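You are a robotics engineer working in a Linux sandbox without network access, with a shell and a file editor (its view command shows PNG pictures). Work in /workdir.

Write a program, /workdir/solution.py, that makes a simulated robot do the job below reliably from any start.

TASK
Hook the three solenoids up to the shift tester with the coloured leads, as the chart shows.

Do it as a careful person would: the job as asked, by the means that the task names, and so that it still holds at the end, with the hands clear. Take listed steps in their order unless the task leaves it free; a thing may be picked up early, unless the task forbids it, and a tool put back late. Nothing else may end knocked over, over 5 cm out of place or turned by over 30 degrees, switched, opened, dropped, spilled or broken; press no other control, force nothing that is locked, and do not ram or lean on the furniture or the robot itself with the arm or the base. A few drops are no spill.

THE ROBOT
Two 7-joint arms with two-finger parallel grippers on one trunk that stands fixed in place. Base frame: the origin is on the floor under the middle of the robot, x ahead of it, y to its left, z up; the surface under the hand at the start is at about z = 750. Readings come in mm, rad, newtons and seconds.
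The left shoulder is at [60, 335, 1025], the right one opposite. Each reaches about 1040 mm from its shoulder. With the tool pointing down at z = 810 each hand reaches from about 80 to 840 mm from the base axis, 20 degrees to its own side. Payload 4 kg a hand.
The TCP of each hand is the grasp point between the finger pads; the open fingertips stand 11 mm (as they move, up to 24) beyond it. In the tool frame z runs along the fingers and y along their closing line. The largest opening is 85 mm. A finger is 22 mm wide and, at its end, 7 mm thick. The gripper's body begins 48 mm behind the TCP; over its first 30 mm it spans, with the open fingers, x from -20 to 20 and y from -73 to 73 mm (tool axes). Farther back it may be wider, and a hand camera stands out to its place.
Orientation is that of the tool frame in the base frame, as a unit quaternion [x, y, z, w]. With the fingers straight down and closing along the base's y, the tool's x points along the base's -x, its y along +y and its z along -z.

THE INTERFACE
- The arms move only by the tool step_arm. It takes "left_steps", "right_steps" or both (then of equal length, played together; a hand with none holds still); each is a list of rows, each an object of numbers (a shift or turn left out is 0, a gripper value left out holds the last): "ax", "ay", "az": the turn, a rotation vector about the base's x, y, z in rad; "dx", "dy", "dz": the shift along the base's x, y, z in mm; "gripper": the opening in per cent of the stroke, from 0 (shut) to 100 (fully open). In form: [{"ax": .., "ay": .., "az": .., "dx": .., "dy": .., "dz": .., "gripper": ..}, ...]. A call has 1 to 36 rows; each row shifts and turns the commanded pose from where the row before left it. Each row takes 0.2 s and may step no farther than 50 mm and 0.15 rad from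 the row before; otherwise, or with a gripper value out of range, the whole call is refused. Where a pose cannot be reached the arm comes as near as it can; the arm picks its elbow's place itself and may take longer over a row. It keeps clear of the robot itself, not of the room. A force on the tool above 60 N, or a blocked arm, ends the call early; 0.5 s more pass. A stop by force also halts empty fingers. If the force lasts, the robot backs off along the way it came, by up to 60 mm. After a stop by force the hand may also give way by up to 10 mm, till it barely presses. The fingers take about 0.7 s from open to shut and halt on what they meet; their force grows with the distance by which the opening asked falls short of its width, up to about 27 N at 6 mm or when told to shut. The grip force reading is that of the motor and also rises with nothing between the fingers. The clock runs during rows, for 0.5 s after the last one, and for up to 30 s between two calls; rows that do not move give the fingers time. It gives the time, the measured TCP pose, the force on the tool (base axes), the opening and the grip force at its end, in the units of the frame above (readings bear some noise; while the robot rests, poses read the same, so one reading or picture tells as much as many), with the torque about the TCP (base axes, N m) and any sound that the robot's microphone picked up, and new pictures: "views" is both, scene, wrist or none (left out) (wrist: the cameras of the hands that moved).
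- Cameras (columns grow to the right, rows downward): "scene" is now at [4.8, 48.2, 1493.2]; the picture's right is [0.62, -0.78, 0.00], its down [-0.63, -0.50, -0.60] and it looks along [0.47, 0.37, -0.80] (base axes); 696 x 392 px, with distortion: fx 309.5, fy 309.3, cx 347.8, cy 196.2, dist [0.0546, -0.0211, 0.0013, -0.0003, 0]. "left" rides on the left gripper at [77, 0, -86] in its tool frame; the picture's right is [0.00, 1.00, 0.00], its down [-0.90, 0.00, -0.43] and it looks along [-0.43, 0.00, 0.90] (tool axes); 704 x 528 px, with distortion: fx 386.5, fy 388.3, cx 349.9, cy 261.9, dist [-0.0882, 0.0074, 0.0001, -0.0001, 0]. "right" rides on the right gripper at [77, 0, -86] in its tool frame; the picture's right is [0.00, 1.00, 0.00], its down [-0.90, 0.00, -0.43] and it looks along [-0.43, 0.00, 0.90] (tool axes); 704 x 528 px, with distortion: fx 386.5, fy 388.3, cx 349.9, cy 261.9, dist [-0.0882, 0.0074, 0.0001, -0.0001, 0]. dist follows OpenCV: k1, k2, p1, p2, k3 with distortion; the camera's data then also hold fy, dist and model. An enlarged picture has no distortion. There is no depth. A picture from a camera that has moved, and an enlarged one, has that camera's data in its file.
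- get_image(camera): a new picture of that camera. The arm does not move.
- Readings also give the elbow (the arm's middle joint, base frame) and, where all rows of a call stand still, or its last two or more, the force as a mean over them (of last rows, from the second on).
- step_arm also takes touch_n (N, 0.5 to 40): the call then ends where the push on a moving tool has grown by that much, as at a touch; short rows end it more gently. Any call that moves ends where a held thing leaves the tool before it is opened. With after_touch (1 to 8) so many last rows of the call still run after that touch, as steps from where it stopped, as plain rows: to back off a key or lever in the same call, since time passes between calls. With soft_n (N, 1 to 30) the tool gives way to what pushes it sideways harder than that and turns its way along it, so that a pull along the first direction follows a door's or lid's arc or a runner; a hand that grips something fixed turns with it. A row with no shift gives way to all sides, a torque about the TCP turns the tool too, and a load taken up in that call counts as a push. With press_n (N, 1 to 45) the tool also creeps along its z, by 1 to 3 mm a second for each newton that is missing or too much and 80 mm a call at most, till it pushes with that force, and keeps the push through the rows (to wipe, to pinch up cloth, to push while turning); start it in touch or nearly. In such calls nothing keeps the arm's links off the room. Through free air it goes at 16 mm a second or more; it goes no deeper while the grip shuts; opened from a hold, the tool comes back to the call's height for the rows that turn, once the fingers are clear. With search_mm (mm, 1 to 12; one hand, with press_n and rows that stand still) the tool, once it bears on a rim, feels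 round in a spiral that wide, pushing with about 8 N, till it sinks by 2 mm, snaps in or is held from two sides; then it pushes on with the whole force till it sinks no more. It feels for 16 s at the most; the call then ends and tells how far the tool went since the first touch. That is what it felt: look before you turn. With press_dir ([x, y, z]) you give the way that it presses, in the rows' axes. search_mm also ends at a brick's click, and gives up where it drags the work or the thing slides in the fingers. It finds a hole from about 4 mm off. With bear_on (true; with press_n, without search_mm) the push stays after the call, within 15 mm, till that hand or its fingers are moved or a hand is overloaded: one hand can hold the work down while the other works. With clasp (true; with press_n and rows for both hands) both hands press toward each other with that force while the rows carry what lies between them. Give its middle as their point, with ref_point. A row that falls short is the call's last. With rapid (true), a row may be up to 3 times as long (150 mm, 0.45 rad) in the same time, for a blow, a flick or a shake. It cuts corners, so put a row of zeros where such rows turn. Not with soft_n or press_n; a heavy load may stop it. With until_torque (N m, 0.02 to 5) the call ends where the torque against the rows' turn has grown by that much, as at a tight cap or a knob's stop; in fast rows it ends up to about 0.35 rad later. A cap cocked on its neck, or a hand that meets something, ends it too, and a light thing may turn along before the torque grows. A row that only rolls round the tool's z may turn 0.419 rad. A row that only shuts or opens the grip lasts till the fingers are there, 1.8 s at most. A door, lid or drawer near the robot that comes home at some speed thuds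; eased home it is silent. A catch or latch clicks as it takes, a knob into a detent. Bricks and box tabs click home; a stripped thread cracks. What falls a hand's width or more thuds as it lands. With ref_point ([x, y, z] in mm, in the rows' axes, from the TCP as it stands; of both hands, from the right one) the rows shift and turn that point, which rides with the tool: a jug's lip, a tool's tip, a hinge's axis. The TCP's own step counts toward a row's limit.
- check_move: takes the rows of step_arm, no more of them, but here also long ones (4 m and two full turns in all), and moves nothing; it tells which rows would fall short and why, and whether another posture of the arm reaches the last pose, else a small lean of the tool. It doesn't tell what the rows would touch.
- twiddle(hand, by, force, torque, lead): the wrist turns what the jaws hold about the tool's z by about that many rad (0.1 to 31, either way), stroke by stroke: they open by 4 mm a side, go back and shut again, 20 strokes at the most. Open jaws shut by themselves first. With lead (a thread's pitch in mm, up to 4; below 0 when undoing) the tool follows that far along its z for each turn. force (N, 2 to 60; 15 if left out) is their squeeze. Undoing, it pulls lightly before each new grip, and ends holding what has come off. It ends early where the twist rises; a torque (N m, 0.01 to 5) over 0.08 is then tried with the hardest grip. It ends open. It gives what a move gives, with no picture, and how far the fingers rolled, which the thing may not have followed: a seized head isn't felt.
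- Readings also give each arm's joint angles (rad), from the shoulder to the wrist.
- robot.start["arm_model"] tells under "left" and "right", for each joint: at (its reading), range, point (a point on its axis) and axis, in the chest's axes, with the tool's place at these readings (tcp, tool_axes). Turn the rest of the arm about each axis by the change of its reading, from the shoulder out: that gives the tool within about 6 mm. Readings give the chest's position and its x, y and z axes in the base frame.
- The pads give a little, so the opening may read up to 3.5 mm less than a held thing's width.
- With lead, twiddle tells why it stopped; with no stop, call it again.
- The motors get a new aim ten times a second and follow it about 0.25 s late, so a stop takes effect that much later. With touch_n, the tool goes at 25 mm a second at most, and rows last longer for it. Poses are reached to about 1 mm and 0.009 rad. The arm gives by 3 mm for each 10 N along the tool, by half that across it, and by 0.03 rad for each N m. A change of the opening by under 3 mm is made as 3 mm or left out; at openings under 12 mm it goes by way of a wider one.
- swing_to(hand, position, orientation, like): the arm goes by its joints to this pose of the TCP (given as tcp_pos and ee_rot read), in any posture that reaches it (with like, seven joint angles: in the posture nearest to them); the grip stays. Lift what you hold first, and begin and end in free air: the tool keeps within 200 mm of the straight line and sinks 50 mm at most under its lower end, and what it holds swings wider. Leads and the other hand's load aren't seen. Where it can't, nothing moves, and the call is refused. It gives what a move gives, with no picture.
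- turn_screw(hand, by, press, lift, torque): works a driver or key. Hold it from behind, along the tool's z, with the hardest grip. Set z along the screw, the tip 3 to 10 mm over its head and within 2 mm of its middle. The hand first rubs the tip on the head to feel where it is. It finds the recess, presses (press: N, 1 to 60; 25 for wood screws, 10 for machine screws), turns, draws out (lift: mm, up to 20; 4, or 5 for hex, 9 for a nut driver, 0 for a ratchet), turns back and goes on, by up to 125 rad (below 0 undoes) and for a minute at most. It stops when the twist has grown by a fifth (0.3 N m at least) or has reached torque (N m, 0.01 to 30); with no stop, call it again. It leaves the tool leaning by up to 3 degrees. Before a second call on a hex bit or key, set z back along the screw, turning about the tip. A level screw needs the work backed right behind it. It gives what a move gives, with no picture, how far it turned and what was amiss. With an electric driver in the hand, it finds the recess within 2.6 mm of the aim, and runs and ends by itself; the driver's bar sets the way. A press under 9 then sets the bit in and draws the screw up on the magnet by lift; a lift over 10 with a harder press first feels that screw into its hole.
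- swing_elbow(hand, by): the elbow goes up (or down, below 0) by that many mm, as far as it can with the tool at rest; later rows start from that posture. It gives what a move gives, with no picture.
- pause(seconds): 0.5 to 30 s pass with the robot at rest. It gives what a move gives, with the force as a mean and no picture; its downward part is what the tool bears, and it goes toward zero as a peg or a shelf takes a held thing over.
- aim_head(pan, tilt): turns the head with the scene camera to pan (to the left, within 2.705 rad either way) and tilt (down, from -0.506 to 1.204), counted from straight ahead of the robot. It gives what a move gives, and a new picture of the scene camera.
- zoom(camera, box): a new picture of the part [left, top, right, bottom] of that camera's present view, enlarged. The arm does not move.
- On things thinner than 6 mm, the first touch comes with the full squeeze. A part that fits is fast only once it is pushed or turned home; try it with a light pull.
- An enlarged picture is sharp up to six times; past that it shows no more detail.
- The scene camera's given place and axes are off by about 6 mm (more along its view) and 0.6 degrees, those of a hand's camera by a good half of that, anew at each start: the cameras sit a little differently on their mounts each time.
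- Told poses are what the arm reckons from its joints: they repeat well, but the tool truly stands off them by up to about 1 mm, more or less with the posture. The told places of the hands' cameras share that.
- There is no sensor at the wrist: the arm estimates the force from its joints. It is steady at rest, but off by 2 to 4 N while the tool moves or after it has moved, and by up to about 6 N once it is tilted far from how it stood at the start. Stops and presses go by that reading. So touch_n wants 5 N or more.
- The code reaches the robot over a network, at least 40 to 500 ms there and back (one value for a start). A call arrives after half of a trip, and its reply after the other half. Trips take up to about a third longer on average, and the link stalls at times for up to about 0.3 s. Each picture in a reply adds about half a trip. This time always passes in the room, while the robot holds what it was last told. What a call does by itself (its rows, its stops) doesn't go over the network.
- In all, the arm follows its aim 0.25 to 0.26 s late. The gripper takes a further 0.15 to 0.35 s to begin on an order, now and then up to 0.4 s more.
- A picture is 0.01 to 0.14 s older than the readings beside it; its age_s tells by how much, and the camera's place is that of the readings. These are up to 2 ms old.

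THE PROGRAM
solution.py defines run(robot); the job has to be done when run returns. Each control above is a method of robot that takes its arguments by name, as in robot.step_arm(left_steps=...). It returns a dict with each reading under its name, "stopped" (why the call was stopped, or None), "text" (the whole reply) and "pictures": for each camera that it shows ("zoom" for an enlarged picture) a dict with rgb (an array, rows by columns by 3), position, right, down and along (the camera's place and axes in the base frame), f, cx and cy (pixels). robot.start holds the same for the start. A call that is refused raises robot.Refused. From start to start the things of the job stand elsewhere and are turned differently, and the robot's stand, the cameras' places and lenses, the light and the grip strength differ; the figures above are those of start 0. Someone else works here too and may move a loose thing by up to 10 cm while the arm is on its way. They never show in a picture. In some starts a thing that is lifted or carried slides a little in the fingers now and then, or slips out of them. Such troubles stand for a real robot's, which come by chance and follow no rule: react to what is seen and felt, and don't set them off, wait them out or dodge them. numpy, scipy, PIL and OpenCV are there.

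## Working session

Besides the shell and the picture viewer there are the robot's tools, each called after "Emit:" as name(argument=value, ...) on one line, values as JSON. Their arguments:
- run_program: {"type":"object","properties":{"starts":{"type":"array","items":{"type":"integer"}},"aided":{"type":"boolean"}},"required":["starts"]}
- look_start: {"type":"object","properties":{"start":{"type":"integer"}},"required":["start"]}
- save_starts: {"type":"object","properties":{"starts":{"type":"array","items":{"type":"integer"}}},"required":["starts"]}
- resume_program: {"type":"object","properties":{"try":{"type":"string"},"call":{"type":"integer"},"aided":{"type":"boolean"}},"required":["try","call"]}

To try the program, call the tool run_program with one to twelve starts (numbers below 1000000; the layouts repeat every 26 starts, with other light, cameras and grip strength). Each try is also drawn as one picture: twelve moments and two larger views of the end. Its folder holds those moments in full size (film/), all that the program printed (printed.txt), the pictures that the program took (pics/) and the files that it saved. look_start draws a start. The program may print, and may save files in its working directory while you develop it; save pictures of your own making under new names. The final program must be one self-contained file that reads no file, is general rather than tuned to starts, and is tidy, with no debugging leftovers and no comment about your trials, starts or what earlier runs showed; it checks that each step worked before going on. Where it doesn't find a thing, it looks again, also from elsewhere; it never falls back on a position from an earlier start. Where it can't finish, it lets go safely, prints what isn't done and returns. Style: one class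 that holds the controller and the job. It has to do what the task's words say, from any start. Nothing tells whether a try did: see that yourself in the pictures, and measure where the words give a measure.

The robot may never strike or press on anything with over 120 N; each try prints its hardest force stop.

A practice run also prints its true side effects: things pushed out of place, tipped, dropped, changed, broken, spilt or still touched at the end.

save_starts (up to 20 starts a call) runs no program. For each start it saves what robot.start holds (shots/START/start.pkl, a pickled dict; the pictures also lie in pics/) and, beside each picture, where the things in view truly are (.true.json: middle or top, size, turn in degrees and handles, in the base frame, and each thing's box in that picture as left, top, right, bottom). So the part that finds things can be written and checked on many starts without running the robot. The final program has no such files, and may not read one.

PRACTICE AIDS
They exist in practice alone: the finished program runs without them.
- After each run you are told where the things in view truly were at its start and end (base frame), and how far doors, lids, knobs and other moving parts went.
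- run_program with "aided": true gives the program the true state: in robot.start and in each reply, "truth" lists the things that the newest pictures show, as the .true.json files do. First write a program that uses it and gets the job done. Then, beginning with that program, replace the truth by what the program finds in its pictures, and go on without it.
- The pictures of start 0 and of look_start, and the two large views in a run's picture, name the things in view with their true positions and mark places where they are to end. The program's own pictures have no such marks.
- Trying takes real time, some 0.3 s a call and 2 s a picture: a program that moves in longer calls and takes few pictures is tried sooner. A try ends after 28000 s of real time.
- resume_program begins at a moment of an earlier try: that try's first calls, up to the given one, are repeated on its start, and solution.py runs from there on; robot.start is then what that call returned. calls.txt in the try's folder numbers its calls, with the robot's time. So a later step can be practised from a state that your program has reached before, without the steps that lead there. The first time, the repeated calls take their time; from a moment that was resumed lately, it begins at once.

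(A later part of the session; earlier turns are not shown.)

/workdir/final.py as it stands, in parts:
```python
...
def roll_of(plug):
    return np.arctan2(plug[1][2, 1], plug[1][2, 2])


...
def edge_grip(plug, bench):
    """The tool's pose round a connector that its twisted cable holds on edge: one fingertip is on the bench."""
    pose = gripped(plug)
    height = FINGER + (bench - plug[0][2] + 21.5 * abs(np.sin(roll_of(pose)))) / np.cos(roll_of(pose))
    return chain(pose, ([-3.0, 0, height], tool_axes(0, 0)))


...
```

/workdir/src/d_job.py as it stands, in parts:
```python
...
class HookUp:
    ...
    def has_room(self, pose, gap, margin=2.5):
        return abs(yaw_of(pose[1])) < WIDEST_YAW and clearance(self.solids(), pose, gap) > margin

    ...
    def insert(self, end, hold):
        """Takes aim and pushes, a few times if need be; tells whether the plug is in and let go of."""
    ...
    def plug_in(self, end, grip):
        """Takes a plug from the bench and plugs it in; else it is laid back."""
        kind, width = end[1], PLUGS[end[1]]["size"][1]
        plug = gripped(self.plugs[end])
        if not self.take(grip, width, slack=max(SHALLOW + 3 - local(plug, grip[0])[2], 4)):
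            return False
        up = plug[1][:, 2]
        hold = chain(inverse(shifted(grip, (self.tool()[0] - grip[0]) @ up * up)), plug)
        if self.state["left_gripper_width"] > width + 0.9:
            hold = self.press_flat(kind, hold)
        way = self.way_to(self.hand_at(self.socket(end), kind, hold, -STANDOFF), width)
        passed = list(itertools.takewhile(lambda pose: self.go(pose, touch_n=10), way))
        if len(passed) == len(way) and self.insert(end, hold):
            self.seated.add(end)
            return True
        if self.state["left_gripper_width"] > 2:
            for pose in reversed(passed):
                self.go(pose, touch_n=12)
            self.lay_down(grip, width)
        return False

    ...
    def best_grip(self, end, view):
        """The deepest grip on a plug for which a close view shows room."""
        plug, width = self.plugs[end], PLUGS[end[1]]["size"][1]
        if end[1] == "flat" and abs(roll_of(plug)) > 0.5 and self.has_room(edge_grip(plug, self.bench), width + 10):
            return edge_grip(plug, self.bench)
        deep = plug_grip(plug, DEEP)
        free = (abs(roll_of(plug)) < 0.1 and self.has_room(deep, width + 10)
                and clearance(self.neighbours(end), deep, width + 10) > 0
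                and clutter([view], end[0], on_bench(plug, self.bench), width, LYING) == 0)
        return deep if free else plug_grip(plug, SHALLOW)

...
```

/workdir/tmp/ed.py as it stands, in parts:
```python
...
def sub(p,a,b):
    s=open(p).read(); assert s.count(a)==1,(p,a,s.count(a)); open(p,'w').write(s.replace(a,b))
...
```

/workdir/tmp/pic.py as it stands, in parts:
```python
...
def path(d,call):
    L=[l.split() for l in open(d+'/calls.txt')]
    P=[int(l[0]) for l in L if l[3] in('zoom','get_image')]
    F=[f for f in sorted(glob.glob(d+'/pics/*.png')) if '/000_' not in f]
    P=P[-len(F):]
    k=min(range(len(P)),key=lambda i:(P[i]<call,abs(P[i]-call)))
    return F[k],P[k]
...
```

```bash
cd /workdir; cat src/a_head.py src/b_chart.py
```

```text
"""Hooks three solenoids up to the shift tester with the coloured leads, as the chart shows.

The left arm does the work, led by its hand camera. Lengths are in mm, angles in rad.
A pose is a pair (position, rotation matrix) in the base frame. The x axis of a plug runs
along its nose, that of a unit (the tester, the valve body) into its sockets.
"""
import contextlib
import functools
import itertools
from collections import Counter

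import cv2
import numpy as np
from scipy import ndimage
from scipy.optimize import least_squares
from scipy.spatial import cKDTree
from scipy.spatial.transform import Rotation

UP = np.array([0.0, 0.0, 1.0])
FINGERS_DOWN = np.diag([-1.0, 1.0, -1.0])
STROKE = 85.0
BENCH_Z = 750.0
LEAN = 0.26                  # the fingers lean toward a plug's nose by this much
SOCKET_GAP = 45.0
SOCKET_HEIGHT = 48.0
CHART_LEAN = 0.55
CLEAR_HEIGHT = 140.0         # this high over the bench the hand passes over everything
STANDOFF = 44.0              # from a plug's tip to its socket while the camera takes aim
FINGER = 24.0                # how far the nearly shut fingers reach beyond the TCP
DEEP, SHALLOW = 19.5, 25.0   # the TCP's height over a plug's middle; a shallow grip stays above lying cables
WIDEST_YAW = 2.6
MOST_STEPS = 30
# Where the hand surveys the bench from (x, y and z from the foot of the units, and its lean).
STATIONS = [(-220, 0, 340, 0.2), (-300, 170, 330, 0.1), (-170, -170, 310, 0.1),
            (-130, 250, 290, 0.1), (-330, -190, 330, 0.0), (-210, -110, 170, 0.6), (-400, 60, 330, 0.0)]
WORK_POSTURE = [-1.06, 0.79, -1.66, 1.67, -2.2, -1.36, -0.66]   # leaves the wrist room to turn both ways

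# A plug's body (length, width, height), the radius of its edges and the length of its nose.
PLUGS = {"round": {"size": (28.0, 15.0, 15.0), "edge": 3.5, "nose": 10.0},
         "flat": {"size": (26.0, 20.0, 15.0), "edge": 2.0, "nose": 9.0}}

RELIEF_RADIUS, RELIEF_LENGTH = 4.3, 16.0
CABLE = 4.5
LYING, HANGING = (2.5,), (20, 26, 32, 38, 44)   # the heights at which to look for cables
GRAZE = 0.2                  # how closely an outline follows a plug

# The boxes that the units fill, as ranges of x, y and z from the middle socket.
BOXES = {"round": [((0, 84), (-84, 84), (-48, 52)), ((20, 64), (-104, 104), (-48, -40))],
         "flat": [((0, 48), (-58, 58), (-13, 13)), ((47, 108), (-73, 73), (-48, 42)), ((38, 118), (-96, 96), (-48, -36))]}
SEATED_BOX = ((-45, 0), (-11, 11), (-8, 8))

# Each lead's colour, as the channel that is strong in it and the one that is weak.
COLOURS = {"red": (0, 1), "yellow": (0, 2), "blue": (2, 0)}


# ---------------------------------------------------------------- geometry

def turn(axis, angle):
    """The rotation matrix about "x", "y" or "z"; several angles give several matrices."""
    return Rotation.from_rotvec(np.multiply.outer(angle, np.eye(3)["xyz".index(axis)])).as_matrix()


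def tool_axes(yaw, lean=LEAN):
    """The tool with its camera behind the fingers, which lean toward the heading yaw."""
    return turn("z", yaw) @ turn("y", -lean) @ FINGERS_DOWN


def heading(vector):
    return float(np.arctan2(vector[1], vector[0]))


def unit_vector(vector):
    return vector / max(np.linalg.norm(vector), 1e-9)


def place(pose, points):
    """Points given in the frame of a pose, in the base frame."""
    return np.asarray(points, float) @ pose[1].T + pose[0]


def local(pose, points):
    """Points given in the base frame, in the frame of a pose."""
    return (np.asarray(points, float) - pose[0]) @ pose[1]


def chain(pose, inner):
    """A pose given in the frame of another, in the base frame."""
    return place(pose, inner[0]), pose[1] @ inner[1]


def inverse(pose):
    return -pose[0] @ pose[1], pose[1].T


def shifted(pose, shift):
    return pose[0] + shift, pose[1]


def corners(box):
    return np.array(list(itertools.product(*box)), float)


def yaw_of(axes):
    """The heading that the tool faces."""
    return heading([axes[1, 1], -axes[0, 1]])


def poses_between(start, end, stride):
    """Evenly spaced poses of the tool from one to another; its heading never passes through the back."""
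    yaws = [yaw_of(start[1]), yaw_of(end[1])]
    upright = turn("z", -yaws[0]) @ start[1]
    tilt = Rotation.from_matrix(turn("z", -yaws[1]) @ end[1] @ upright.T).as_rotvec()
    shift = end[0] - start[0]
    count = int(max(np.linalg.norm(shift) / stride, np.hypot(yaws[1] - yaws[0], np.linalg.norm(tilt)) / 0.11)) + 1
    return [(start[0] + t * shift, turn("z", np.interp(t, (0, 1), yaws)) @ Rotation.from_rotvec(t * tilt).as_matrix() @ upright)
            for t in np.linspace(0, 1, count + 1)]


def rows_between(start, end, stride):
    poses = poses_between(start, end, stride)
    return [row(b[0] - a[0], Rotation.from_matrix(b[1] @ a[1].T).as_rotvec()) for a, b in zip(poses, poses[1:])]


def row(shift, twist=(0, 0, 0)):
    return dict(zip(("dx", "dy", "dz", "ax", "ay", "az"), map(float, np.r_[shift, twist])))


# ---------------------------------------------------------------- cameras

def make_view(picture, gains=1.0):
    left, _, right = np.linalg.svd(np.column_stack([picture[k] for k in ("right", "down", "along")]))
    told = (np.array(picture["position"], float), left @ right)
    return {"rgb": np.clip(picture["rgb"] * gains + 0.5, 0, 255).astype(np.uint8), "told": told, "pose": told,
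            "f": np.array([picture["f"], picture.get("fy", picture["f"])]),
            "c": np.array([picture["cx"], picture["cy"]]),
            "dist": np.array(picture.get("dist", np.zeros(5)), float)}


def mounted(view, error):
    """The view with the error of the camera's mount (a shift and a turn) taken out."""
    position, axes = view["told"]
    return dict(view, pose=(position + axes @ error[:3], axes @ Rotation.from_rotvec(error[3:]).as_matrix()))


def project(view, points):
    """The pixels at which points show."""
    seen = local(view["pose"], points)
    flat = np.clip(seen[..., :2] / np.maximum(seen[..., 2:], 1.0), -1.6, 1.6)
    x, y = flat[..., 0], flat[..., 1]
    k1, k2, p1, p2, k3 = view["dist"]
    r2 = x * x + y * y
    gain = 1 + r2 * (k1 + r2 * (k2 + r2 * k3))
    bent = np.stack([x * gain + 2 * p1 * x * y + p2 * (r2 + 2 * x * x),
                     y * gain + 2 * p2 * x * y + p1 * (r2 + 2 * y * y)], axis=-1)
    return bent * view["f"] + view["c"]


def box_round(view, points):
    """The part of a view to enlarge, so that it shows the points."""
    pixels = project(view, points)
    whole = np.array(view["rgb"].shape[1::-1])
    size = whole * np.clip((np.ptp(pixels, axis=0) / whole).max(), 1 / 6, 1)
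    corner = np.clip((pixels.min(axis=0) + pixels.max(axis=0) - size) / 2, 0, whole - size)
    return np.r_[corner, corner + size].astype(int).tolist()


def sample(image, pixels):
    """The image's values at a two-dimensional array of pixels; zero outside the image."""
    return cv2.remap(image, pixels.astype(np.float32), None, cv2.INTER_LINEAR)


def plane_grid(middle, across, down, size, step):
    """Points that cover a rectangle, rows by columns."""
    u, v = (np.arange(-round(s / 2 / step), round(s / 2 / step) + 1) * step for s in size)
    return middle + u[None, :, None] * np.asarray(across) + v[:, None, None] * np.asarray(down)


def face_grid(unit, middle, size, step):
    """A grid on a unit's front, as one who faces it sees it."""
    return plane_grid(place(unit, middle), -unit[1][:, 1], -UP, size, step)


def grey(rgb):
    return rgb.astype(np.float32).mean(axis=2)


def disc(diameter):
    size = int(diameter) // 2 * 2 + 1
    return cv2.getStructuringElement(cv2.MORPH_ELLIPSE, (size, size))


def opened(mask, diameter):
    return cv2.morphologyEx(mask.astype(np.uint8), cv2.MORPH_OPEN, disc(diameter)) > 0


def blobs(mask, smallest=1, largest=np.inf):
    """The row and column indices of each connected patch within the given areas."""
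    labels, _ = ndimage.label(mask, np.ones((3, 3)))
    patches = ndimage.value_indices(labels, ignore_value=0).values()
    return [patch for patch in patches if smallest <= len(patch[0]) <= largest]


def white_balance(rgb):
    """The gains of the three channels that make the lightest things in a picture white."""
    pixels = rgb[rgb.max(axis=2) < 250].astype(float)
    white = np.median(pixels[pixels.sum(axis=1) >= np.percentile(pixels.sum(axis=1), 87)], axis=0)
    return np.clip(white.mean() / white, 0.85, 1.15)


def colour_mask(rgb, colour):
    red, green, blue = np.moveaxis(cv2.GaussianBlur(rgb.astype(np.float32), (0, 0), 0.6), 2, 0)
    if colour == "red":
        return (red > 1.45 * green + 8) & (red > 1.45 * blue + 8) & (green - blue < 0.3 * (red - blue))
    if colour == "yellow":
        return (green > 1.4 * blue + 10) & (red > 0.92 * green) & (green - blue > 0.47 * (red - blue))
    return (blue > 1.18 * green + 8) & (blue > 1.5 * red + 8)


# ---------------------------------------------------------------- the tester and the valve body

def rows_of_three(points):
    """The poses of all rows of three among the points that are spaced like sockets, best first."""
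    rows = []
    for a, b, c in itertools.permutations(points, 3):
        if a[1] > c[1] and np.linalg.norm(a - c) < 2.5 * SOCKET_GAP:
            misfit = abs(np.linalg.norm(a - c) / 2 - SOCKET_GAP) + np.linalg.norm((a + c) / 2 - b)
            if misfit < 9 and abs(heading(a - c) - np.pi / 2) < 0.8:
                rows.append((misfit, (b, turn("z", heading(a - c) - np.pi / 2))))
    return [pose for _, pose in sorted(rows, key=lambda entry: entry[0])]


def spot_units(view, bench):
    """Rough poses of the units that an overview shows, by the kind of plug that they take."""
    step = 1.0
    grid = plane_grid(np.array([700.0, view["pose"][0][1], bench + SOCKET_HEIGHT]),
                      [0, -1, 0], [-1, 0, 0], (900, 600), step)
    plan = sample(view["rgb"], project(view, grid))
    shade = cv2.GaussianBlur(grey(plan), (0, 0), 1.0)
    ground = cv2.morphologyEx(shade, cv2.MORPH_CLOSE, np.ones((1, 29)))
    dark = opened((shade < 0.55 * ground) & (ground > 50), 9)
    found = {}
    for pose in rows_of_three([grid[b].mean(axis=0) for b in blobs(dark, 120, 800)]):
        lid = plane_grid(place(pose, [40, 0, 52]), pose[1][:, 1], pose[1][:, 0], (130, 40), 5)
        if colour_mask(sample(view["rgb"], project(view, lid)), "red").mean() > 0.5:
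            found.setdefault("round", pose)
    brass = opened(colour_mask(plan, "yellow"), 11)
    for pose in rows_of_three([grid[b].mean(axis=0) for b in blobs(brass, 250, 2000)]):
        found.setdefault("flat", (place(pose, [-42, 0, 0]), pose[1]))
    return found


def sockets_of(unit):
    """The middles of a unit's sockets, from left to right."""
    return place(unit, [[0, SOCKET_GAP, 0], [0, 0, 0], [0, -SOCKET_GAP, 0]])


def socket_pattern(kind, step):
    """What a socket looks like from the front: a dark disc, or a light rim round a dark slot."""
    size = (18.4, 23) if kind == "round" else (18, 12)
    x, y, _ = np.moveaxis(np.abs(plane_grid(np.zeros(3), [1, 0, 0], [0, 1, 0], size, step)), 2, 0)
    if kind == "round":
        pattern = np.clip((np.hypot(x, y) - 8.5) / step + 0.5, 0, 1)
    else:
        beyond = np.maximum(x - 6.95, y - 3.95)
        pattern = np.exp(-(beyond / 0.4) ** 2) + 0.2 * (beyond > 0)
    return pattern.astype(np.float32)


def match_socket(view, unit, kind, size):
    """How well each place on a unit's front looks like a socket, with the grid of those places."""
    step = 0.2
    pattern = socket_pattern(kind, step)
    grid = face_grid(unit, [0, 0, 0], size, step)
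    scores = cv2.matchTemplate(grey(sample(view["rgb"], project(view, grid))), pattern, cv2.TM_CCOEFF_NORMED)
    rows, columns = np.array(pattern.shape) // 2
    return scores, grid[rows:-rows, columns:-columns]


def peak(scores, grid):
    """The highest score, and its place in the grid to a fraction of a cell."""
    cell = np.array(np.unravel_index(scores[1:-1, 1:-1].argmax(), np.subtract(scores.shape, 2))) + 1
    point = grid[tuple(cell)]
    for way in np.eye(2, dtype=int):
        before, top, after = (scores[tuple(cell + k * way)] for k in (-1, 0, 1))
        share = np.clip((before - after) / min(2 * (before + after - 2 * top), -1e-9), -0.5, 0.5)
        point = point + share * (grid[tuple(way)] - grid[0, 0])
    return scores[tuple(cell)], point


def see_sockets(view, unit, kind):
    """The pixels of a unit's three sockets in a view, or None."""
    ray = unit_vector(unit[0] - view["pose"][0])
    slack, gap = 20, round(SOCKET_GAP / 0.2)
    matches = []
    for depth in range(-24, 25, 8):
        scores, grid = match_socket(view, (unit[0] + depth * ray, unit[1]), kind, (170, 100))
        near = cv2.dilate(scores, np.ones((slack + 1, slack + 1)))
        together = (near[:, :-2 * gap] + scores[:, gap:-gap] + near[:, 2 * gap:])[slack:-slack, slack:-slack]
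        top, left = np.unravel_index(together.argmax(), together.shape)
        windows = [np.s_[top:top + 2 * slack, left + k * gap:left + k * gap + 2 * slack] for k in range(3)]
        matches.append(list(zip(*(peak(scores[window], grid[window]) for window in windows))))
    scores, points = max(matches, key=lambda match: sum(match[0]))
    return project(view, np.array(points)) if min(scores) > 0.6 else None


def adjust(sightings, units):
    """The error of the camera's mount and the units' poses that best explain all sightings.

    Also gives the worst misfit, in mm at the sockets.
    """
    kinds = list(units)

    def poses(values):
        return {kind: (v[:3], turn("z", v[3])) for kind, v in zip(kinds, values[6:].reshape(-1, 4))}

    def misfits(values):
        trial = poses(values)
        return np.concatenate([
            (project(mounted(view, values[:6]), sockets_of(trial[kind])) - pixels).ravel()
            * np.linalg.norm(view["told"][0] - units[kind][0]) / view["f"][0]
            for kind, view, pixels in sightings])

    first = np.concatenate([np.zeros(6)] + [np.r_[units[k][0], heading(units[k][1][:, 0])] for k in kinds])
    spread = np.r_[[3.0] * 3, [0.005] * 3, np.tile([30, 30, 1.0, 0.2], len(kinds))]
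    best = least_squares(lambda v: np.r_[misfits(v) / 0.25, (v - first) / spread], first,
                         x_scale=spread, loss="soft_l1", f_scale=2.0).x
    return best[:6], poses(best), np.abs(misfits(best)).max()



# ---------------------------------------------------------------- the chart

def lettering(rgb):
    """The bold lettering that stands free within a patch, as a unit vector to compare; else zeros."""
    shade = grey(rgb)
    height, width = shade.shape
    ink = shade < (np.percentile(shade, 85) + np.percentile(shade, 3)) / 2
    stroke = cv2.distanceTransform(ink.astype(np.uint8), cv2.DIST_L2, 5)
    glyphs = [(v, u) for v, u in blobs(ink) if np.ptp(v) > 0.25 * height
              and 0 < v.min() and v.max() < height - 1 and 0 < u.min() and u.max() < width - 1]
    if not glyphs:
        return np.zeros(48 * 16)
    boldest = max(stroke[glyph].max() for glyph in glyphs)
    v, u = np.concatenate([glyph for glyph in glyphs if stroke[glyph].max() > 0.55 * boldest], axis=1)
    cut = cv2.resize(shade[v.min():v.max() + 1, u.min():u.max() + 1], (48, 16), interpolation=cv2.INTER_AREA)
    cut = cv2.GaussianBlur(cut, (0, 0), 1.0)
    return unit_vector((cut - cut.mean()).ravel())


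def read_labels(views, unit, kind):
    """The lettering over each of a unit's sockets, as each of the views shows it."""
    depth, height, size = (0, 19, (44, 18)) if kind == "round" else (48, 26, (18, 21))
    grids = [face_grid(unit, [depth, y, height], size, 0.25) for y in (SOCKET_GAP, 0, -SOCKET_GAP)]
    return np.array([[lettering(sample(view["rgb"], project(view, grid))) for grid in grids] for view in views])


def read_chart(view, middle, labels):
    """The socket that the chart gives to each end of each lead, or None if that isn't clear.

    Each row of the chart is a bar in the lead's colour, from a tester's socket to a solenoid.
    """
    step = 0.5
    grid = plane_grid(middle, [0, -1, 0], turn("y", CHART_LEAN) @ -UP, (620, 320), step)
    chart = sample(view["rgb"], project(view, grid))
    names = {kind: [] for kind in PLUGS}
    for colour in COLOURS:
        bars = [(v, u) for v, u in blobs(opened(colour_mask(chart, colour), 3 / step))
                if np.ptp(u) > 120 / step and len(u) < 0.1 * np.ptp(u) ** 2]
        if len(bars) != 1:
            return None
        v, u = bars[0]
        slope, length = np.polyfit(u, v, 1), np.ptp(u)
        for kind, centre, width in (("round", u.min() - 0.26 * length, 0.5), ("flat", u.max() + 0.2 * length, 0.3)):
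            size = (int(width * length), int(0.28 * length))
            names[kind].append(lettering(cv2.getRectSubPix(chart, size, (centre, np.polyval(slope, centre)))))
    wiring = {}
    for kind in PLUGS:
        likeness = (labels[kind] @ np.transpose(names[kind])).max(axis=0).T
        best = likeness.argmax(axis=1)
        if len(set(best)) < 3 or likeness.max(axis=1).min() < 0.72:
            return None
        wiring.update({(colour, kind): int(index) for colour, index in zip(COLOURS, best)})
    return wiring
```

```bash
cd /workdir; cat src/c_leads.py; cat build.sh; cat tmp/mkres.sh; cat tmp/x2.py; cat tmp/res.py; cat tmp/ed.py
```

```text
# ---------------------------------------------------------------- the plugs

def thick_parts(mask, step):
    """The parts of a mask that are too thick for a cable."""
    filled = cv2.morphologyEx(mask.astype(np.uint8), cv2.MORPH_CLOSE, disc(1.5 / step))
    return cv2.distanceTransform(filled, cv2.DIST_L2, 5) * step > 4.0


def grazing_planes(camera, grid, mask, margin):
    """The unit normals of planes through the camera that graze a patch of a grid from all sides."""
    middle = grid[len(grid) // 2, len(grid) // 2]
    step = np.linalg.norm(grid[0, 1] - grid[0, 0])
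    angles = np.arange(48) * np.pi / 24
    ways = (np.outer(np.cos(angles), grid[0, 1] - grid[0, 0]) + np.outer(np.sin(angles), grid[1, 0] - grid[0, 0])) / step
    reach = ((grid[mask & ~ndimage.binary_erosion(mask)] - middle) @ ways.T).max(axis=0) + margin * step
    normals = ways - np.outer(reach, middle - camera) / np.sum((middle - camera) ** 2)
    return normals / np.linalg.norm(normals, axis=1, keepdims=True)


def outlines(view, colour, near):
    """The planes that graze the plug's body near a point, and those that graze the notch in its outline.

    Seen from behind, that notch is the black strain relief.
    """
    camera, axes = view["pose"]
    step = np.linalg.norm(near - camera) / 1300
    across = unit_vector(np.cross(axes[:, 1], near - camera))
    grid = plane_grid(near, across, unit_vector(np.cross(near - camera, across)), (70, 70), step)
    rgb = sample(view["rgb"], project(view, grid))
    mask = colour_mask(rgb, colour)
    cores = blobs(thick_parts(mask, step))
    if not cores:
        return None, None
    away = np.ones(mask.shape, np.uint8)
    away[min(cores, key=lambda core: np.linalg.norm(grid[core].mean(axis=0) - near))] = 0
    strong, weak = (cv2.GaussianBlur(rgb[..., k].astype(np.float32), (0, 0), 0.7) for k in COLOURS[colour])
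    hue = strong - weak
    crisp = hue > np.maximum(0.5 * cv2.dilate(hue, disc(7)), 0.3 * np.median(hue[away == 0]))
    body = opened(mask & crisp, 0.6 / step) & (cv2.distanceTransform(away, cv2.DIST_L2, 5) * step < 15)
    parts = [part for part in blobs(body) if not away[part].all()]
    if not parts:
        return None, None
    body = np.zeros_like(body)
    body[tuple(np.concatenate(parts, axis=1))] = True
    hull = cv2.fillConvexPoly(np.zeros_like(away), cv2.convexHull(np.argwhere(body)[:, ::-1].astype(np.int32)), 1)
    notch = opened((hull > 0) & ~body, 1.5 / step)
    gaps = blobs(notch, 8 / step ** 2)
    if gaps:
        notch[:] = False
        notch[min(gaps, key=lambda gap: gap[0].mean())] = True
    return grazing_planes(camera, grid, body, 0.7), grazing_planes(camera, grid, notch, -0.2) if gaps else None


def fit_plug(camera, body, relief, kind, near, choices, spread):
    """The pose in which a plug best grazes the given planes, and its misfit.

    Its axes are one of the choices. The spread tells how far it may lie from the near point
    along x, y and z, and how much too thick it may show.
    """
    half, edge = np.array(PLUGS[kind]["size"]) / 2, PLUGS[kind]["edge"]
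    ring = relief @ choices
    reach = np.hstack([np.abs(body @ choices) @ (half - edge) + edge,
                       RELIEF_RADIUS * np.linalg.norm(ring[..., 1:], axis=2) - half[0] * ring[..., 0]])
    normals = np.vstack([body, relief])
    first = (reach + normals @ (near - camera)) / GRAZE
    slopes = np.column_stack([normals, np.ones(len(normals))]) * spread / GRAZE
    weights = np.ones_like(first)
    for _ in range(12):
        weighted = weights[:, None] * slopes.T
        values = -np.linalg.solve(weighted @ slopes + np.eye(4), weighted @ first[..., None])[..., 0]
        gaps = first + values @ slopes.T
        weights = 1 / np.hypot(1, gaps)
    best = np.argmin(2 * np.hypot(1, gaps).sum(axis=1) + np.sum(values ** 2, axis=1))
    return (near + (values[best] * spread)[:3], choices[best]), GRAZE * float(np.abs(gaps[best]).mean())


def cable_share(view, colour, plug):
    """How much of the strip behind a plug shows its cable."""
    strip = plane_grid(place(plug, [-34, 0, 0]) - 3 * UP, plug[1][:, 0], np.cross(UP, plug[1][:, 0]), (18, 16), 0.5)
    return colour_mask(sample(view["rgb"], project(view, strip)), colour).mean()


def see_plug(view, colour, kinds, near, bench, roll_step=np.pi / 2):
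    """The kind, pose and misfit of the plug that lies on the bench near a point, or None."""
    body, _ = outlines(view, colour, near)
    if body is None:
        return None
    camera, fits = view["pose"][0], []
    for kind, roll in itertools.product(kinds, np.arange(-np.pi / 2, 1.5, roll_step)):
        if kind == "flat" or abs(roll) < 0.8:
            middle = np.r_[near[:2], bench + extent(turn("x", roll), kind, UP) / 2]
            choices = turn("z", np.arange(0, np.pi, 0.02)) @ turn("x", roll)
            plug, misfit = fit_plug(camera, body, body[:0], kind, middle, choices, [30, 30, 0.01, 0.1])
            fits.append((kind, plug, misfit + min(abs(roll), 0.6) * 100 / view["f"][0]))
    kind, plug, misfit = min(fits, key=lambda fit: fit[2])
    plug = max(plug, (plug[0], plug[1] @ turn("z", np.pi)), key=lambda pose: cable_share(view, colour, pose))
    return (kind, plug, misfit) if misfit < 1.0 and cable_share(view, colour, plug) > 0.04 else None


def see_held(view, colour, kind, guess):
    """The pose of the plug between the fingers, or None. Its sides are left out: they mirror in the pads."""
    body, relief = outlines(view, colour, guess[0])
    if relief is None:
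        return None
    along, across, up = guess[1].T
    body, relief = body[np.abs(body @ across) < 0.3], relief[relief @ (along + up) > 0.4]
    choices = guess[1] @ turn("y", np.arange(-0.3, 0.3, 0.005))
    plug, misfit = fit_plug(view["pose"][0], body, relief, kind, guess[0], choices, [8, 8, 8, 0.001])
    return plug if misfit < (0.3 if np.linalg.norm(plug[0] - guess[0]) < 4 else 0.12) else None


def is_home(view, colour, kind, socket):
    """Whether a plug of that colour shows with its body up against the socket."""
    home = (place(socket, [-PLUGS[kind]["size"][0] / 2, 0, 0]), socket[1])
    body, _ = outlines(view, colour, home[0])
    if body is None:
        return False
    choices = home[1] @ turn("z", np.arange(-0.1, 0.1, 0.01))
    plug, misfit = fit_plug(view["pose"][0], body, body[:0], kind, home[0], choices, [10, 2, 0.1, 0.05])
    return misfit < 0.8 and np.abs(local(home, plug[0])).max() < 2.5


def extent(axes, kind, way):
    """How far the body of a plug with these axes extends along a direction."""
    edges = 2 * PLUGS[kind]["edge"]
    return np.abs(way @ axes) @ np.subtract(PLUGS[kind]["size"], edges) + edges


def roll_of(plug):
    return np.arctan2(plug[1][2, 1], plug[1][2, 2])


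def on_bench(plug, bench):
    """The level pose on the bench under a plug."""
    return np.r_[plug[0][:2], bench], turn("z", heading(plug[1][:, 0]))


def plug_solids(plug, kind):
    """The boxes that a loose plug fills: its body with the nose, and its strain relief."""
    level = on_bench(plug, plug[0][2])
    x, y, z = (extent(plug[1], kind, way) / 2 for way in level[1].T)
    relief = (-RELIEF_RADIUS, RELIEF_RADIUS)
    return [(level, ((-x, x + PLUGS[kind]["nose"] / 2), (-y, y), (-z, z))),
            (level, ((-x - RELIEF_LENGTH, -x), relief, relief))]


def gripped(plug):
    """A plug's pose once the fingers have shut on it: they follow its roll only part of the way."""
    return plug[0], turn("z", heading(plug[1][:, 0])) @ turn("x", np.clip(roll_of(plug), -0.45, 0.45))


def plug_grip(plug, height):
    """The tool's pose with the fingers on both sides of a plug, well back from its face."""
    return chain(gripped(plug), ([-9.5, 0, height], tool_axes(0)))


def edge_grip(plug, bench):
    """The tool's pose round a connector that its twisted cable holds on edge: one fingertip is on the bench."""
    pose = gripped(plug)
    height = FINGER + (bench - plug[0][2] + 21.5 * abs(np.sin(roll_of(pose)))) / np.cos(roll_of(pose))
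    return chain(pose, ([-3.0, 0, height], tool_axes(0, 0)))


# ---------------------------------------------------------------- room for the hand

def mark_leads(view, solids):
    """The view with masks of where the leads show and of where nothing hides the bench."""
    height, width = view["rgb"].shape[:2]
    x, y = (np.arange(width) - view["c"][0]) / view["f"][0], (np.arange(height)[:, None] - view["c"][1]) / view["f"][1]
    clear = ((y < 0.11) | ((np.abs(x) < 0.27) & (y < 0.5))).astype(np.uint8)
    for pose, box in solids:
        pixels = project(view, place(pose, corners(np.add(box, [-3, 3]))))
        cv2.fillConvexPoly(clear, cv2.convexHull(np.round(pixels).astype(np.int32)), 0)
    leads = {colour: colour_mask(view["rgb"], colour).astype(np.uint8) & clear for colour in COLOURS}
    return {**view, "clear": clear, "leads": leads, "any lead": cv2.dilate(sum(leads.values()), disc(3)).clip(0, 1)}


def plug_spots(view, colour, area):
    """The points of a grid over the bench at which a lead is about as thick as a plug."""
    mask = sample(view["leads"][colour], project(view, area))
    return [area[core].mean(axis=0) for core in blobs(thick_parts(mask, 1.0), 25, 900)]


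def filled(views, colour, points):
    """Which points show as that lead in most of the views that see them, and as some lead in all of them."""
    seen = shown = hidden = 0
    for view in views:
        pixels = project(view, points).reshape(-1, points.shape[-2], 2)
        clear = sample(view["clear"], pixels)
        seen = seen + clear
        shown = shown + (sample(view["leads"][colour], pixels) & clear)
        hidden = hidden + (sample(view["any lead"], pixels) & clear)
    return ((hidden == seen) & (shown >= np.maximum(seen / 2, min(len(views), 2)))).reshape(points.shape[:-1])


def clutter(views, own, spot, width, heights):
    """How much of other leads is where the fingers go down round a thing at a spot.

    What would come between the fingers counts for more than what they would push aside.
    """
    probes = np.array([(x, y, z) for z in heights for x in np.arange(-15 - 0.25 * z, 11, 2.5)
                       for y in np.arange(-width / 2 - 14, width / 2 + 14.1, 2.0)])
    weights = np.where(np.abs(probes[:, 1]) < width / 2 + 5, 1.0, 0.2)
    return sum(weights @ filled(views, colour, place(spot, probes)) for colour in COLOURS if colour != own)


@functools.cache
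def hand_hull(gap):
    """Points on the outside of the hand, in the tool frame."""
    levels = np.arange(FINGER, -130, -6)
    breadth = np.interp(-levels, (-24, -16, 6, 26, 50, 70), (gap / 2 + 8, gap / 2 + 16, gap / 2 + 18, gap / 2 + 32, 62, 68))
    depth = np.interp(-levels, (14, 26, 78, 90), (11, 20, 20, 40))
    rim = [(a, b) for a, b in itertools.product(np.linspace(-1, 1, 5), np.linspace(-1, 1, 9)) if 1 in (abs(a), abs(b))]
    gripper = [(a * x, b * y, z) for z, y, x in zip(levels, breadth, depth) for a, b in rim]
    camera = itertools.product((55, 77, 100), (-28, 0, 28), (-112, -90, -66))
    return np.array(gripper + list(camera))


def clearance(solids, tool, gap):
    """How far the hand stays from the solids at this pose and on its way down to it."""
    points = place(tool, hand_hull(gap))
    least = np.inf
    for pose, box in solids:
        inner, box = local(pose, points), np.array(box)
        beyond = np.maximum(inner - box[:, 1], (box[:, 0] - inner) * [1, 1, 0] - [0, 0, 1e3])
        least = min(least, (np.linalg.norm(np.maximum(beyond, 0), axis=1) + np.minimum(beyond.max(axis=1), 0)).min())
    return least


def cable_spots(lying, area, near):
    """Poses on the bench along the middle of a cable, the nearest to a point first."""
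    points = area[lying]
    tree, spots = cKDTree(points), []
    for point in points[np.argsort(np.linalg.norm(points - near, axis=1))[::12]]:
        if np.linalg.norm(point - near) < 40 or any(np.linalg.norm(point - spot[0]) < 10 for spot in spots):
            continue
        piece = points[tree.query_ball_point(point, 14)]
        if len(piece) > 40:
            spreads, ways = np.linalg.eigh(np.cov(piece[:, :2].T))
            if spreads[0] < 8 and spreads[1] > 45:
                spots.append((piece.mean(axis=0) - CABLE / 2 * UP, turn("z", heading(ways[:, 1]))))
    return spots
#!/bin/bash
cd /workdir; cat src/a_head.py src/b_chart.py src/c_leads.py src/d_job.py > final.py
if [ "$1" = final ]; then cp final.py solution.py; else cat final.py tmp/dev.py $1 > solution.py; fi
python3 -m py_compile solution.py
#!/bin/bash
# mkres.sh RUN CALL body.py
cd /workdir; python3 -c "print('\nSTATE=%r'%open('runs/$1/state_%03d.pkl'%$2,'rb').read().hex())" > tmp/_state.py
cat tmp/_state.py tmp/res.py $3 > tmp/_extra.py; ./build.sh tmp/_extra.py
def run(robot):
    R,J=resumed(robot)
    for _ in range(1):
        if J.loose_ends(): J.next_step()
    J.check_seated(); print(J.loose_ends())


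def resumed(robot):
    R=_R(robot); R.start={**robot.start,'pictures':R.get_image(camera='left')['pictures']}; J=HookUp(R)
    J.__dict__.update(pickle.load(open('/workdir/'+STATE,'rb')) if 0 else pickle.loads(bytes.fromhex(STATE)))
    return R,J
A,B,C,D=['/workdir/src/'+x for x in('a_head.py','b_chart.py','c_leads.py','d_job.py')]
def sub(p,a,b):
    s=open(p).read(); assert s.count(a)==1,(p,a,s.count(a)); open(p,'w').write(s.replace(a,b))
def cut(p,a,b,new):
    s=open(p).read(); i=s.index(a); j=s.index(b,i); open(p,'w').write(s[:i]+new+s[j:])
```

```bash
cd /workdir; python3 - <<'E'
import sys; sys.path.insert(0,'tmp')
from ed import *
sub(D,'''        if self.state["left_gripper_width"] > width + 0.9:
            hold''','''        if is_on_edge(self.plugs[end], kind) or self.state["left_gripper_width"] > width + 0.7:
            hold''')
sub(D,'''        if end[1] == "flat" and abs(roll_of(plug)) > 0.5 and self.has_room(edge_grip(plug, self.bench), width + 10):''',
'''        if is_on_edge(plug, end[1]) and self.has_room(edge_grip(plug, self.bench), width + 10):''')
sub(C,'''def on_bench(plug, bench):''','''def is_on_edge(plug, kind):
    """Whether a twisted cable holds a connector too steeply for the fingers to right it."""
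    return kind == "flat" and abs(roll_of(plug)) > 0.5


def on_bench(plug, bench):''')
E
tmp/mkres.sh 017_start36 424 tmp/x2.py; cat tmp/dev.py | head -80
```

```text
# ---- development logging
import pickle, time as _t
np.set_printoptions(precision=2,suppress=True,linewidth=200)
_LOG=open('log.txt','w')
def _L(*a): print(*a,file=_LOG,flush=True)
def _f(x):
    if isinstance(x,tuple) and len(x)==2 and isinstance(x[1],np.ndarray) and x[1].shape==(3,3):
        return f"<{np.round(x[0],1).tolist()} ypr{np.round(Rotation.from_matrix(x[1]).as_euler('ZYX'),3).tolist()}>"
    if isinstance(x,dict): return 'view' if 'rgb' in x else '{'+', '.join(f'{k}:{_f(v)}' for k,v in x.items())+'}'
    if isinstance(x,(list,tuple)): return '('+', '.join(_f(v) for v in x)+')'
    if isinstance(x,(float,np.floating)): return f'{x:.2f}'
    return str(x)
_depth=[0]; _calls=[0]
class _R:
    def __init__(s,r): s._r=r; s.start=r.start; s.Refused=r.Refused; s.n=0
    def __getattr__(s,k):
        fn=getattr(s._r,k)
        def w(**kw):
            o=fn(**kw); _calls[0]+=1
            if k in('step_arm','swing_to','pause'):
                h=[l for l in o['text'].split('\n') if l.startswith('heard') or 'fell short' in l or 'short' in l]
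                _L('  '*_depth[0]+f"#{_calls[0]} {o['time']:.0f}s p{o['left_tcp_pos']} F{o['left_force']} w{o['left_gripper_width']}/{o['left_finger_force']}",(o['stopped'] or '')[:110],*h, *([np.array(o['left_joint angles'])] if k=='swing_to' or np.abs(o['left_joint angles']).max()>2.95 else []))
            else: _L('  '*_depth[0]+f'#{_calls[0]} {k}', *[f"\n      T {t['name']} {t['centre']} {t.get('yaw')} {t.get('tilt')}" for t in o.get('truth',[]) if k=='zoom' and ('plug' in t['name'] or 'connector' in t['name'])])
            return o
        return w
def _wrap(name,fn,method):
    def w(*a,**k):
        args=a[1:] if method else a
        if method: _L('  '*_depth[0]+f'> {name}',' '.join(_f(x) for x in args if not isinstance(x,list)),_f(a[0].plugs.get(args[0])) if name in('shift_aside','nudge','tip_over','plug_in','try_end') else '')
        _depth[0]+=1; r=fn(*a,**k); _depth[0]-=1
        _L('  '*_depth[0]+f'< {name}',_f(r) if name!='survey' else 'view '*len(a[0].views)+_f(a[0].plugs), f'{_f(a[0].plugs[args[0]])} crowd {a[0].crowding(args[0],a[0].plugs[args[0]]):.0f}' if name in('look_closely','try_end') else ''); return r
    return w
for _n in 'find_units find_wiring survey look_closely take press_flat lay_down shift_aside open_place hidden_end take_aim push_home plug_in check_seated tip_over nudge try_end'.split():
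    if hasattr(HookUp,_n): setattr(HookUp,_n,_wrap(_n,getattr(HookUp,_n),True))
for _n in 'adjust read_chart see_held is_home'.split(): globals()[_n]=_wrap(_n,globals()[_n],False)
_fp=fit_plug
def fit_plug(camera,body,relief,kind,near,choices,spread):
    r=_fp(camera,body,relief,kind,near,choices,spread)
    if spread[0]<20: _L('  '*_depth[0]+'fit',_f(chain(inverse((near,choices[len(choices)//2])),r[0])),round(r[1],3))
    return r
_ms=match_socket
def match_socket(view,unit,kind,size):
    r=_ms(view,unit,kind,size)
    if size[0]<100: s,p=peak(*r); _L('  '*_depth[0]+'socket',round(float(s),2),p-unit[0])
    return r
_ns=HookUp.next_step
def _next(self):
    pickle.dump({k:v for k,v in self.__dict__.items() if k in('gains','mount','bench','units','labels','wiring','seated','failures','shifts')},open(f'state_{_calls[0]:03d}.pkl','wb'))
    _L(f'=== step at call {_calls[0]} seated {sorted(self.seated)} cpu {_t.process_time():.0f}'); return _ns(self)
HookUp.next_step=_next
_run=run
def run(robot): _run(_R(robot))
```

Emit:
resume_program(try="runs/017_start36", call=424, aided=true)

```text
start 36: the program ran to its end; ended at 864 s after 47 calls; force stops 0; side effects: none; picture: runs/024_start36/film.png
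truly, at the start (base frame, mm): red test lead middle [581.0, 423.0, 754.0]; red round-pin plug middle [527.0, 617.0, 757.0], turned 5.0 degrees; red flat connector middle [596.0, 232.0, 758.0], turned 160.0 degrees; yellow test lead middle [577.0, 410.0, 754.0]; yellow round-pin plug middle [629.0, 615.0, 757.0], turned -14.0 degrees; yellow flat connector middle [532.0, 204.0, 757.0], turned 170.0 degrees; blue test lead middle [604.0, 339.0, 755.0]; blue round-pin plug middle [559.0, 539.0, 758.0], turned 3.0 degrees; blue flat connector middle [662.0, 141.0, 757.0], turned -169.0 degrees; scored rotor middle [620.0, -130.0, 787.0], turned -90.0 degrees
truly, at the end (base frame, mm): red test lead middle [618.0, 344.0, 769.0]; red round-pin plug middle [696.0, 490.0, 798.0], turned -89.0 degrees; red flat connector middle [695.0, 215.0, 798.0], turned -90.0 degrees; yellow test lead middle [615.0, 303.0, 775.0]; yellow round-pin plug middle [696.0, 445.0, 798.0], turned -90.0 degrees; yellow flat connector middle [695.0, 170.0, 798.0], turned -90.0 degrees; blue test lead middle [614.0, 323.0, 775.0]; blue round-pin plug middle [696.0, 400.0, 798.0], turned -90.0 degrees; blue flat connector middle [695.0, 260.0, 798.0], turned -90.0 degrees; hook-up chart middle [936.0, 348.0, 908.0], turned -89.0 degrees; scored rotor middle [620.0, -130.0, 787.0], turned -90.0 degrees; pump cover middle [600.0, -310.0, 799.0], turned -90.0 degrees; new rotor middle [600.0, -310.0, 796.0], turned -90.0 degrees; flange nut middle [600.0, -260.0, 801.0], turned -90.0 degrees
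[]
```

```bash
cd /workdir; cp -r src tmp/src_v5; ./build.sh; python3 tmp/sum.py runs/024_start36; awk 'length>120{print FILENAME":"FNR": "length}' src/*.py; python3 - <<'E'
import re,ast
s=open('/workdir/final.py').read()
t=ast.parse(s)
names=[n.name for n in ast.walk(t) if isinstance(n,(ast.FunctionDef,))]+[x.id for n in t.body if isinstance(n,ast.Assign) for y in n.targets for x in ast.walk(y) if isinstance(x,ast.Name)]
for n in names:
    c=len(re.findall(r'\b'+n+r'\b',s))
    if c<2: print('unused',n)
E
python3 -m pyflakes final.py 2>&1 | head; python3 -m pycodestyle --max-line-length=120 final.py 2>&1 | head -30
```

```text
src/a_head.py:49: 122
src/a_head.py:115: 128
src/c_leads.py:16: 121
src/c_leads.py:218: 124
src/d_job.py:141: 121
src/d_job.py:187: 123
src/d_job.py:228: 122
src/d_job.py:233: 127
unused run
unused __init__
python3.13: No module named pyflakes
python3.13: No module named pycodestyleTraceback (most recent call last):
  File "/workdir/tmp/sum.py", line 17, in <module>
    if t.startswith('=== step'): out.append(cur); cur='  c'+t.split()[4]+f' {last[2]}s:'
                                                                             ~~~~^^^
IndexError: string index out of range
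```

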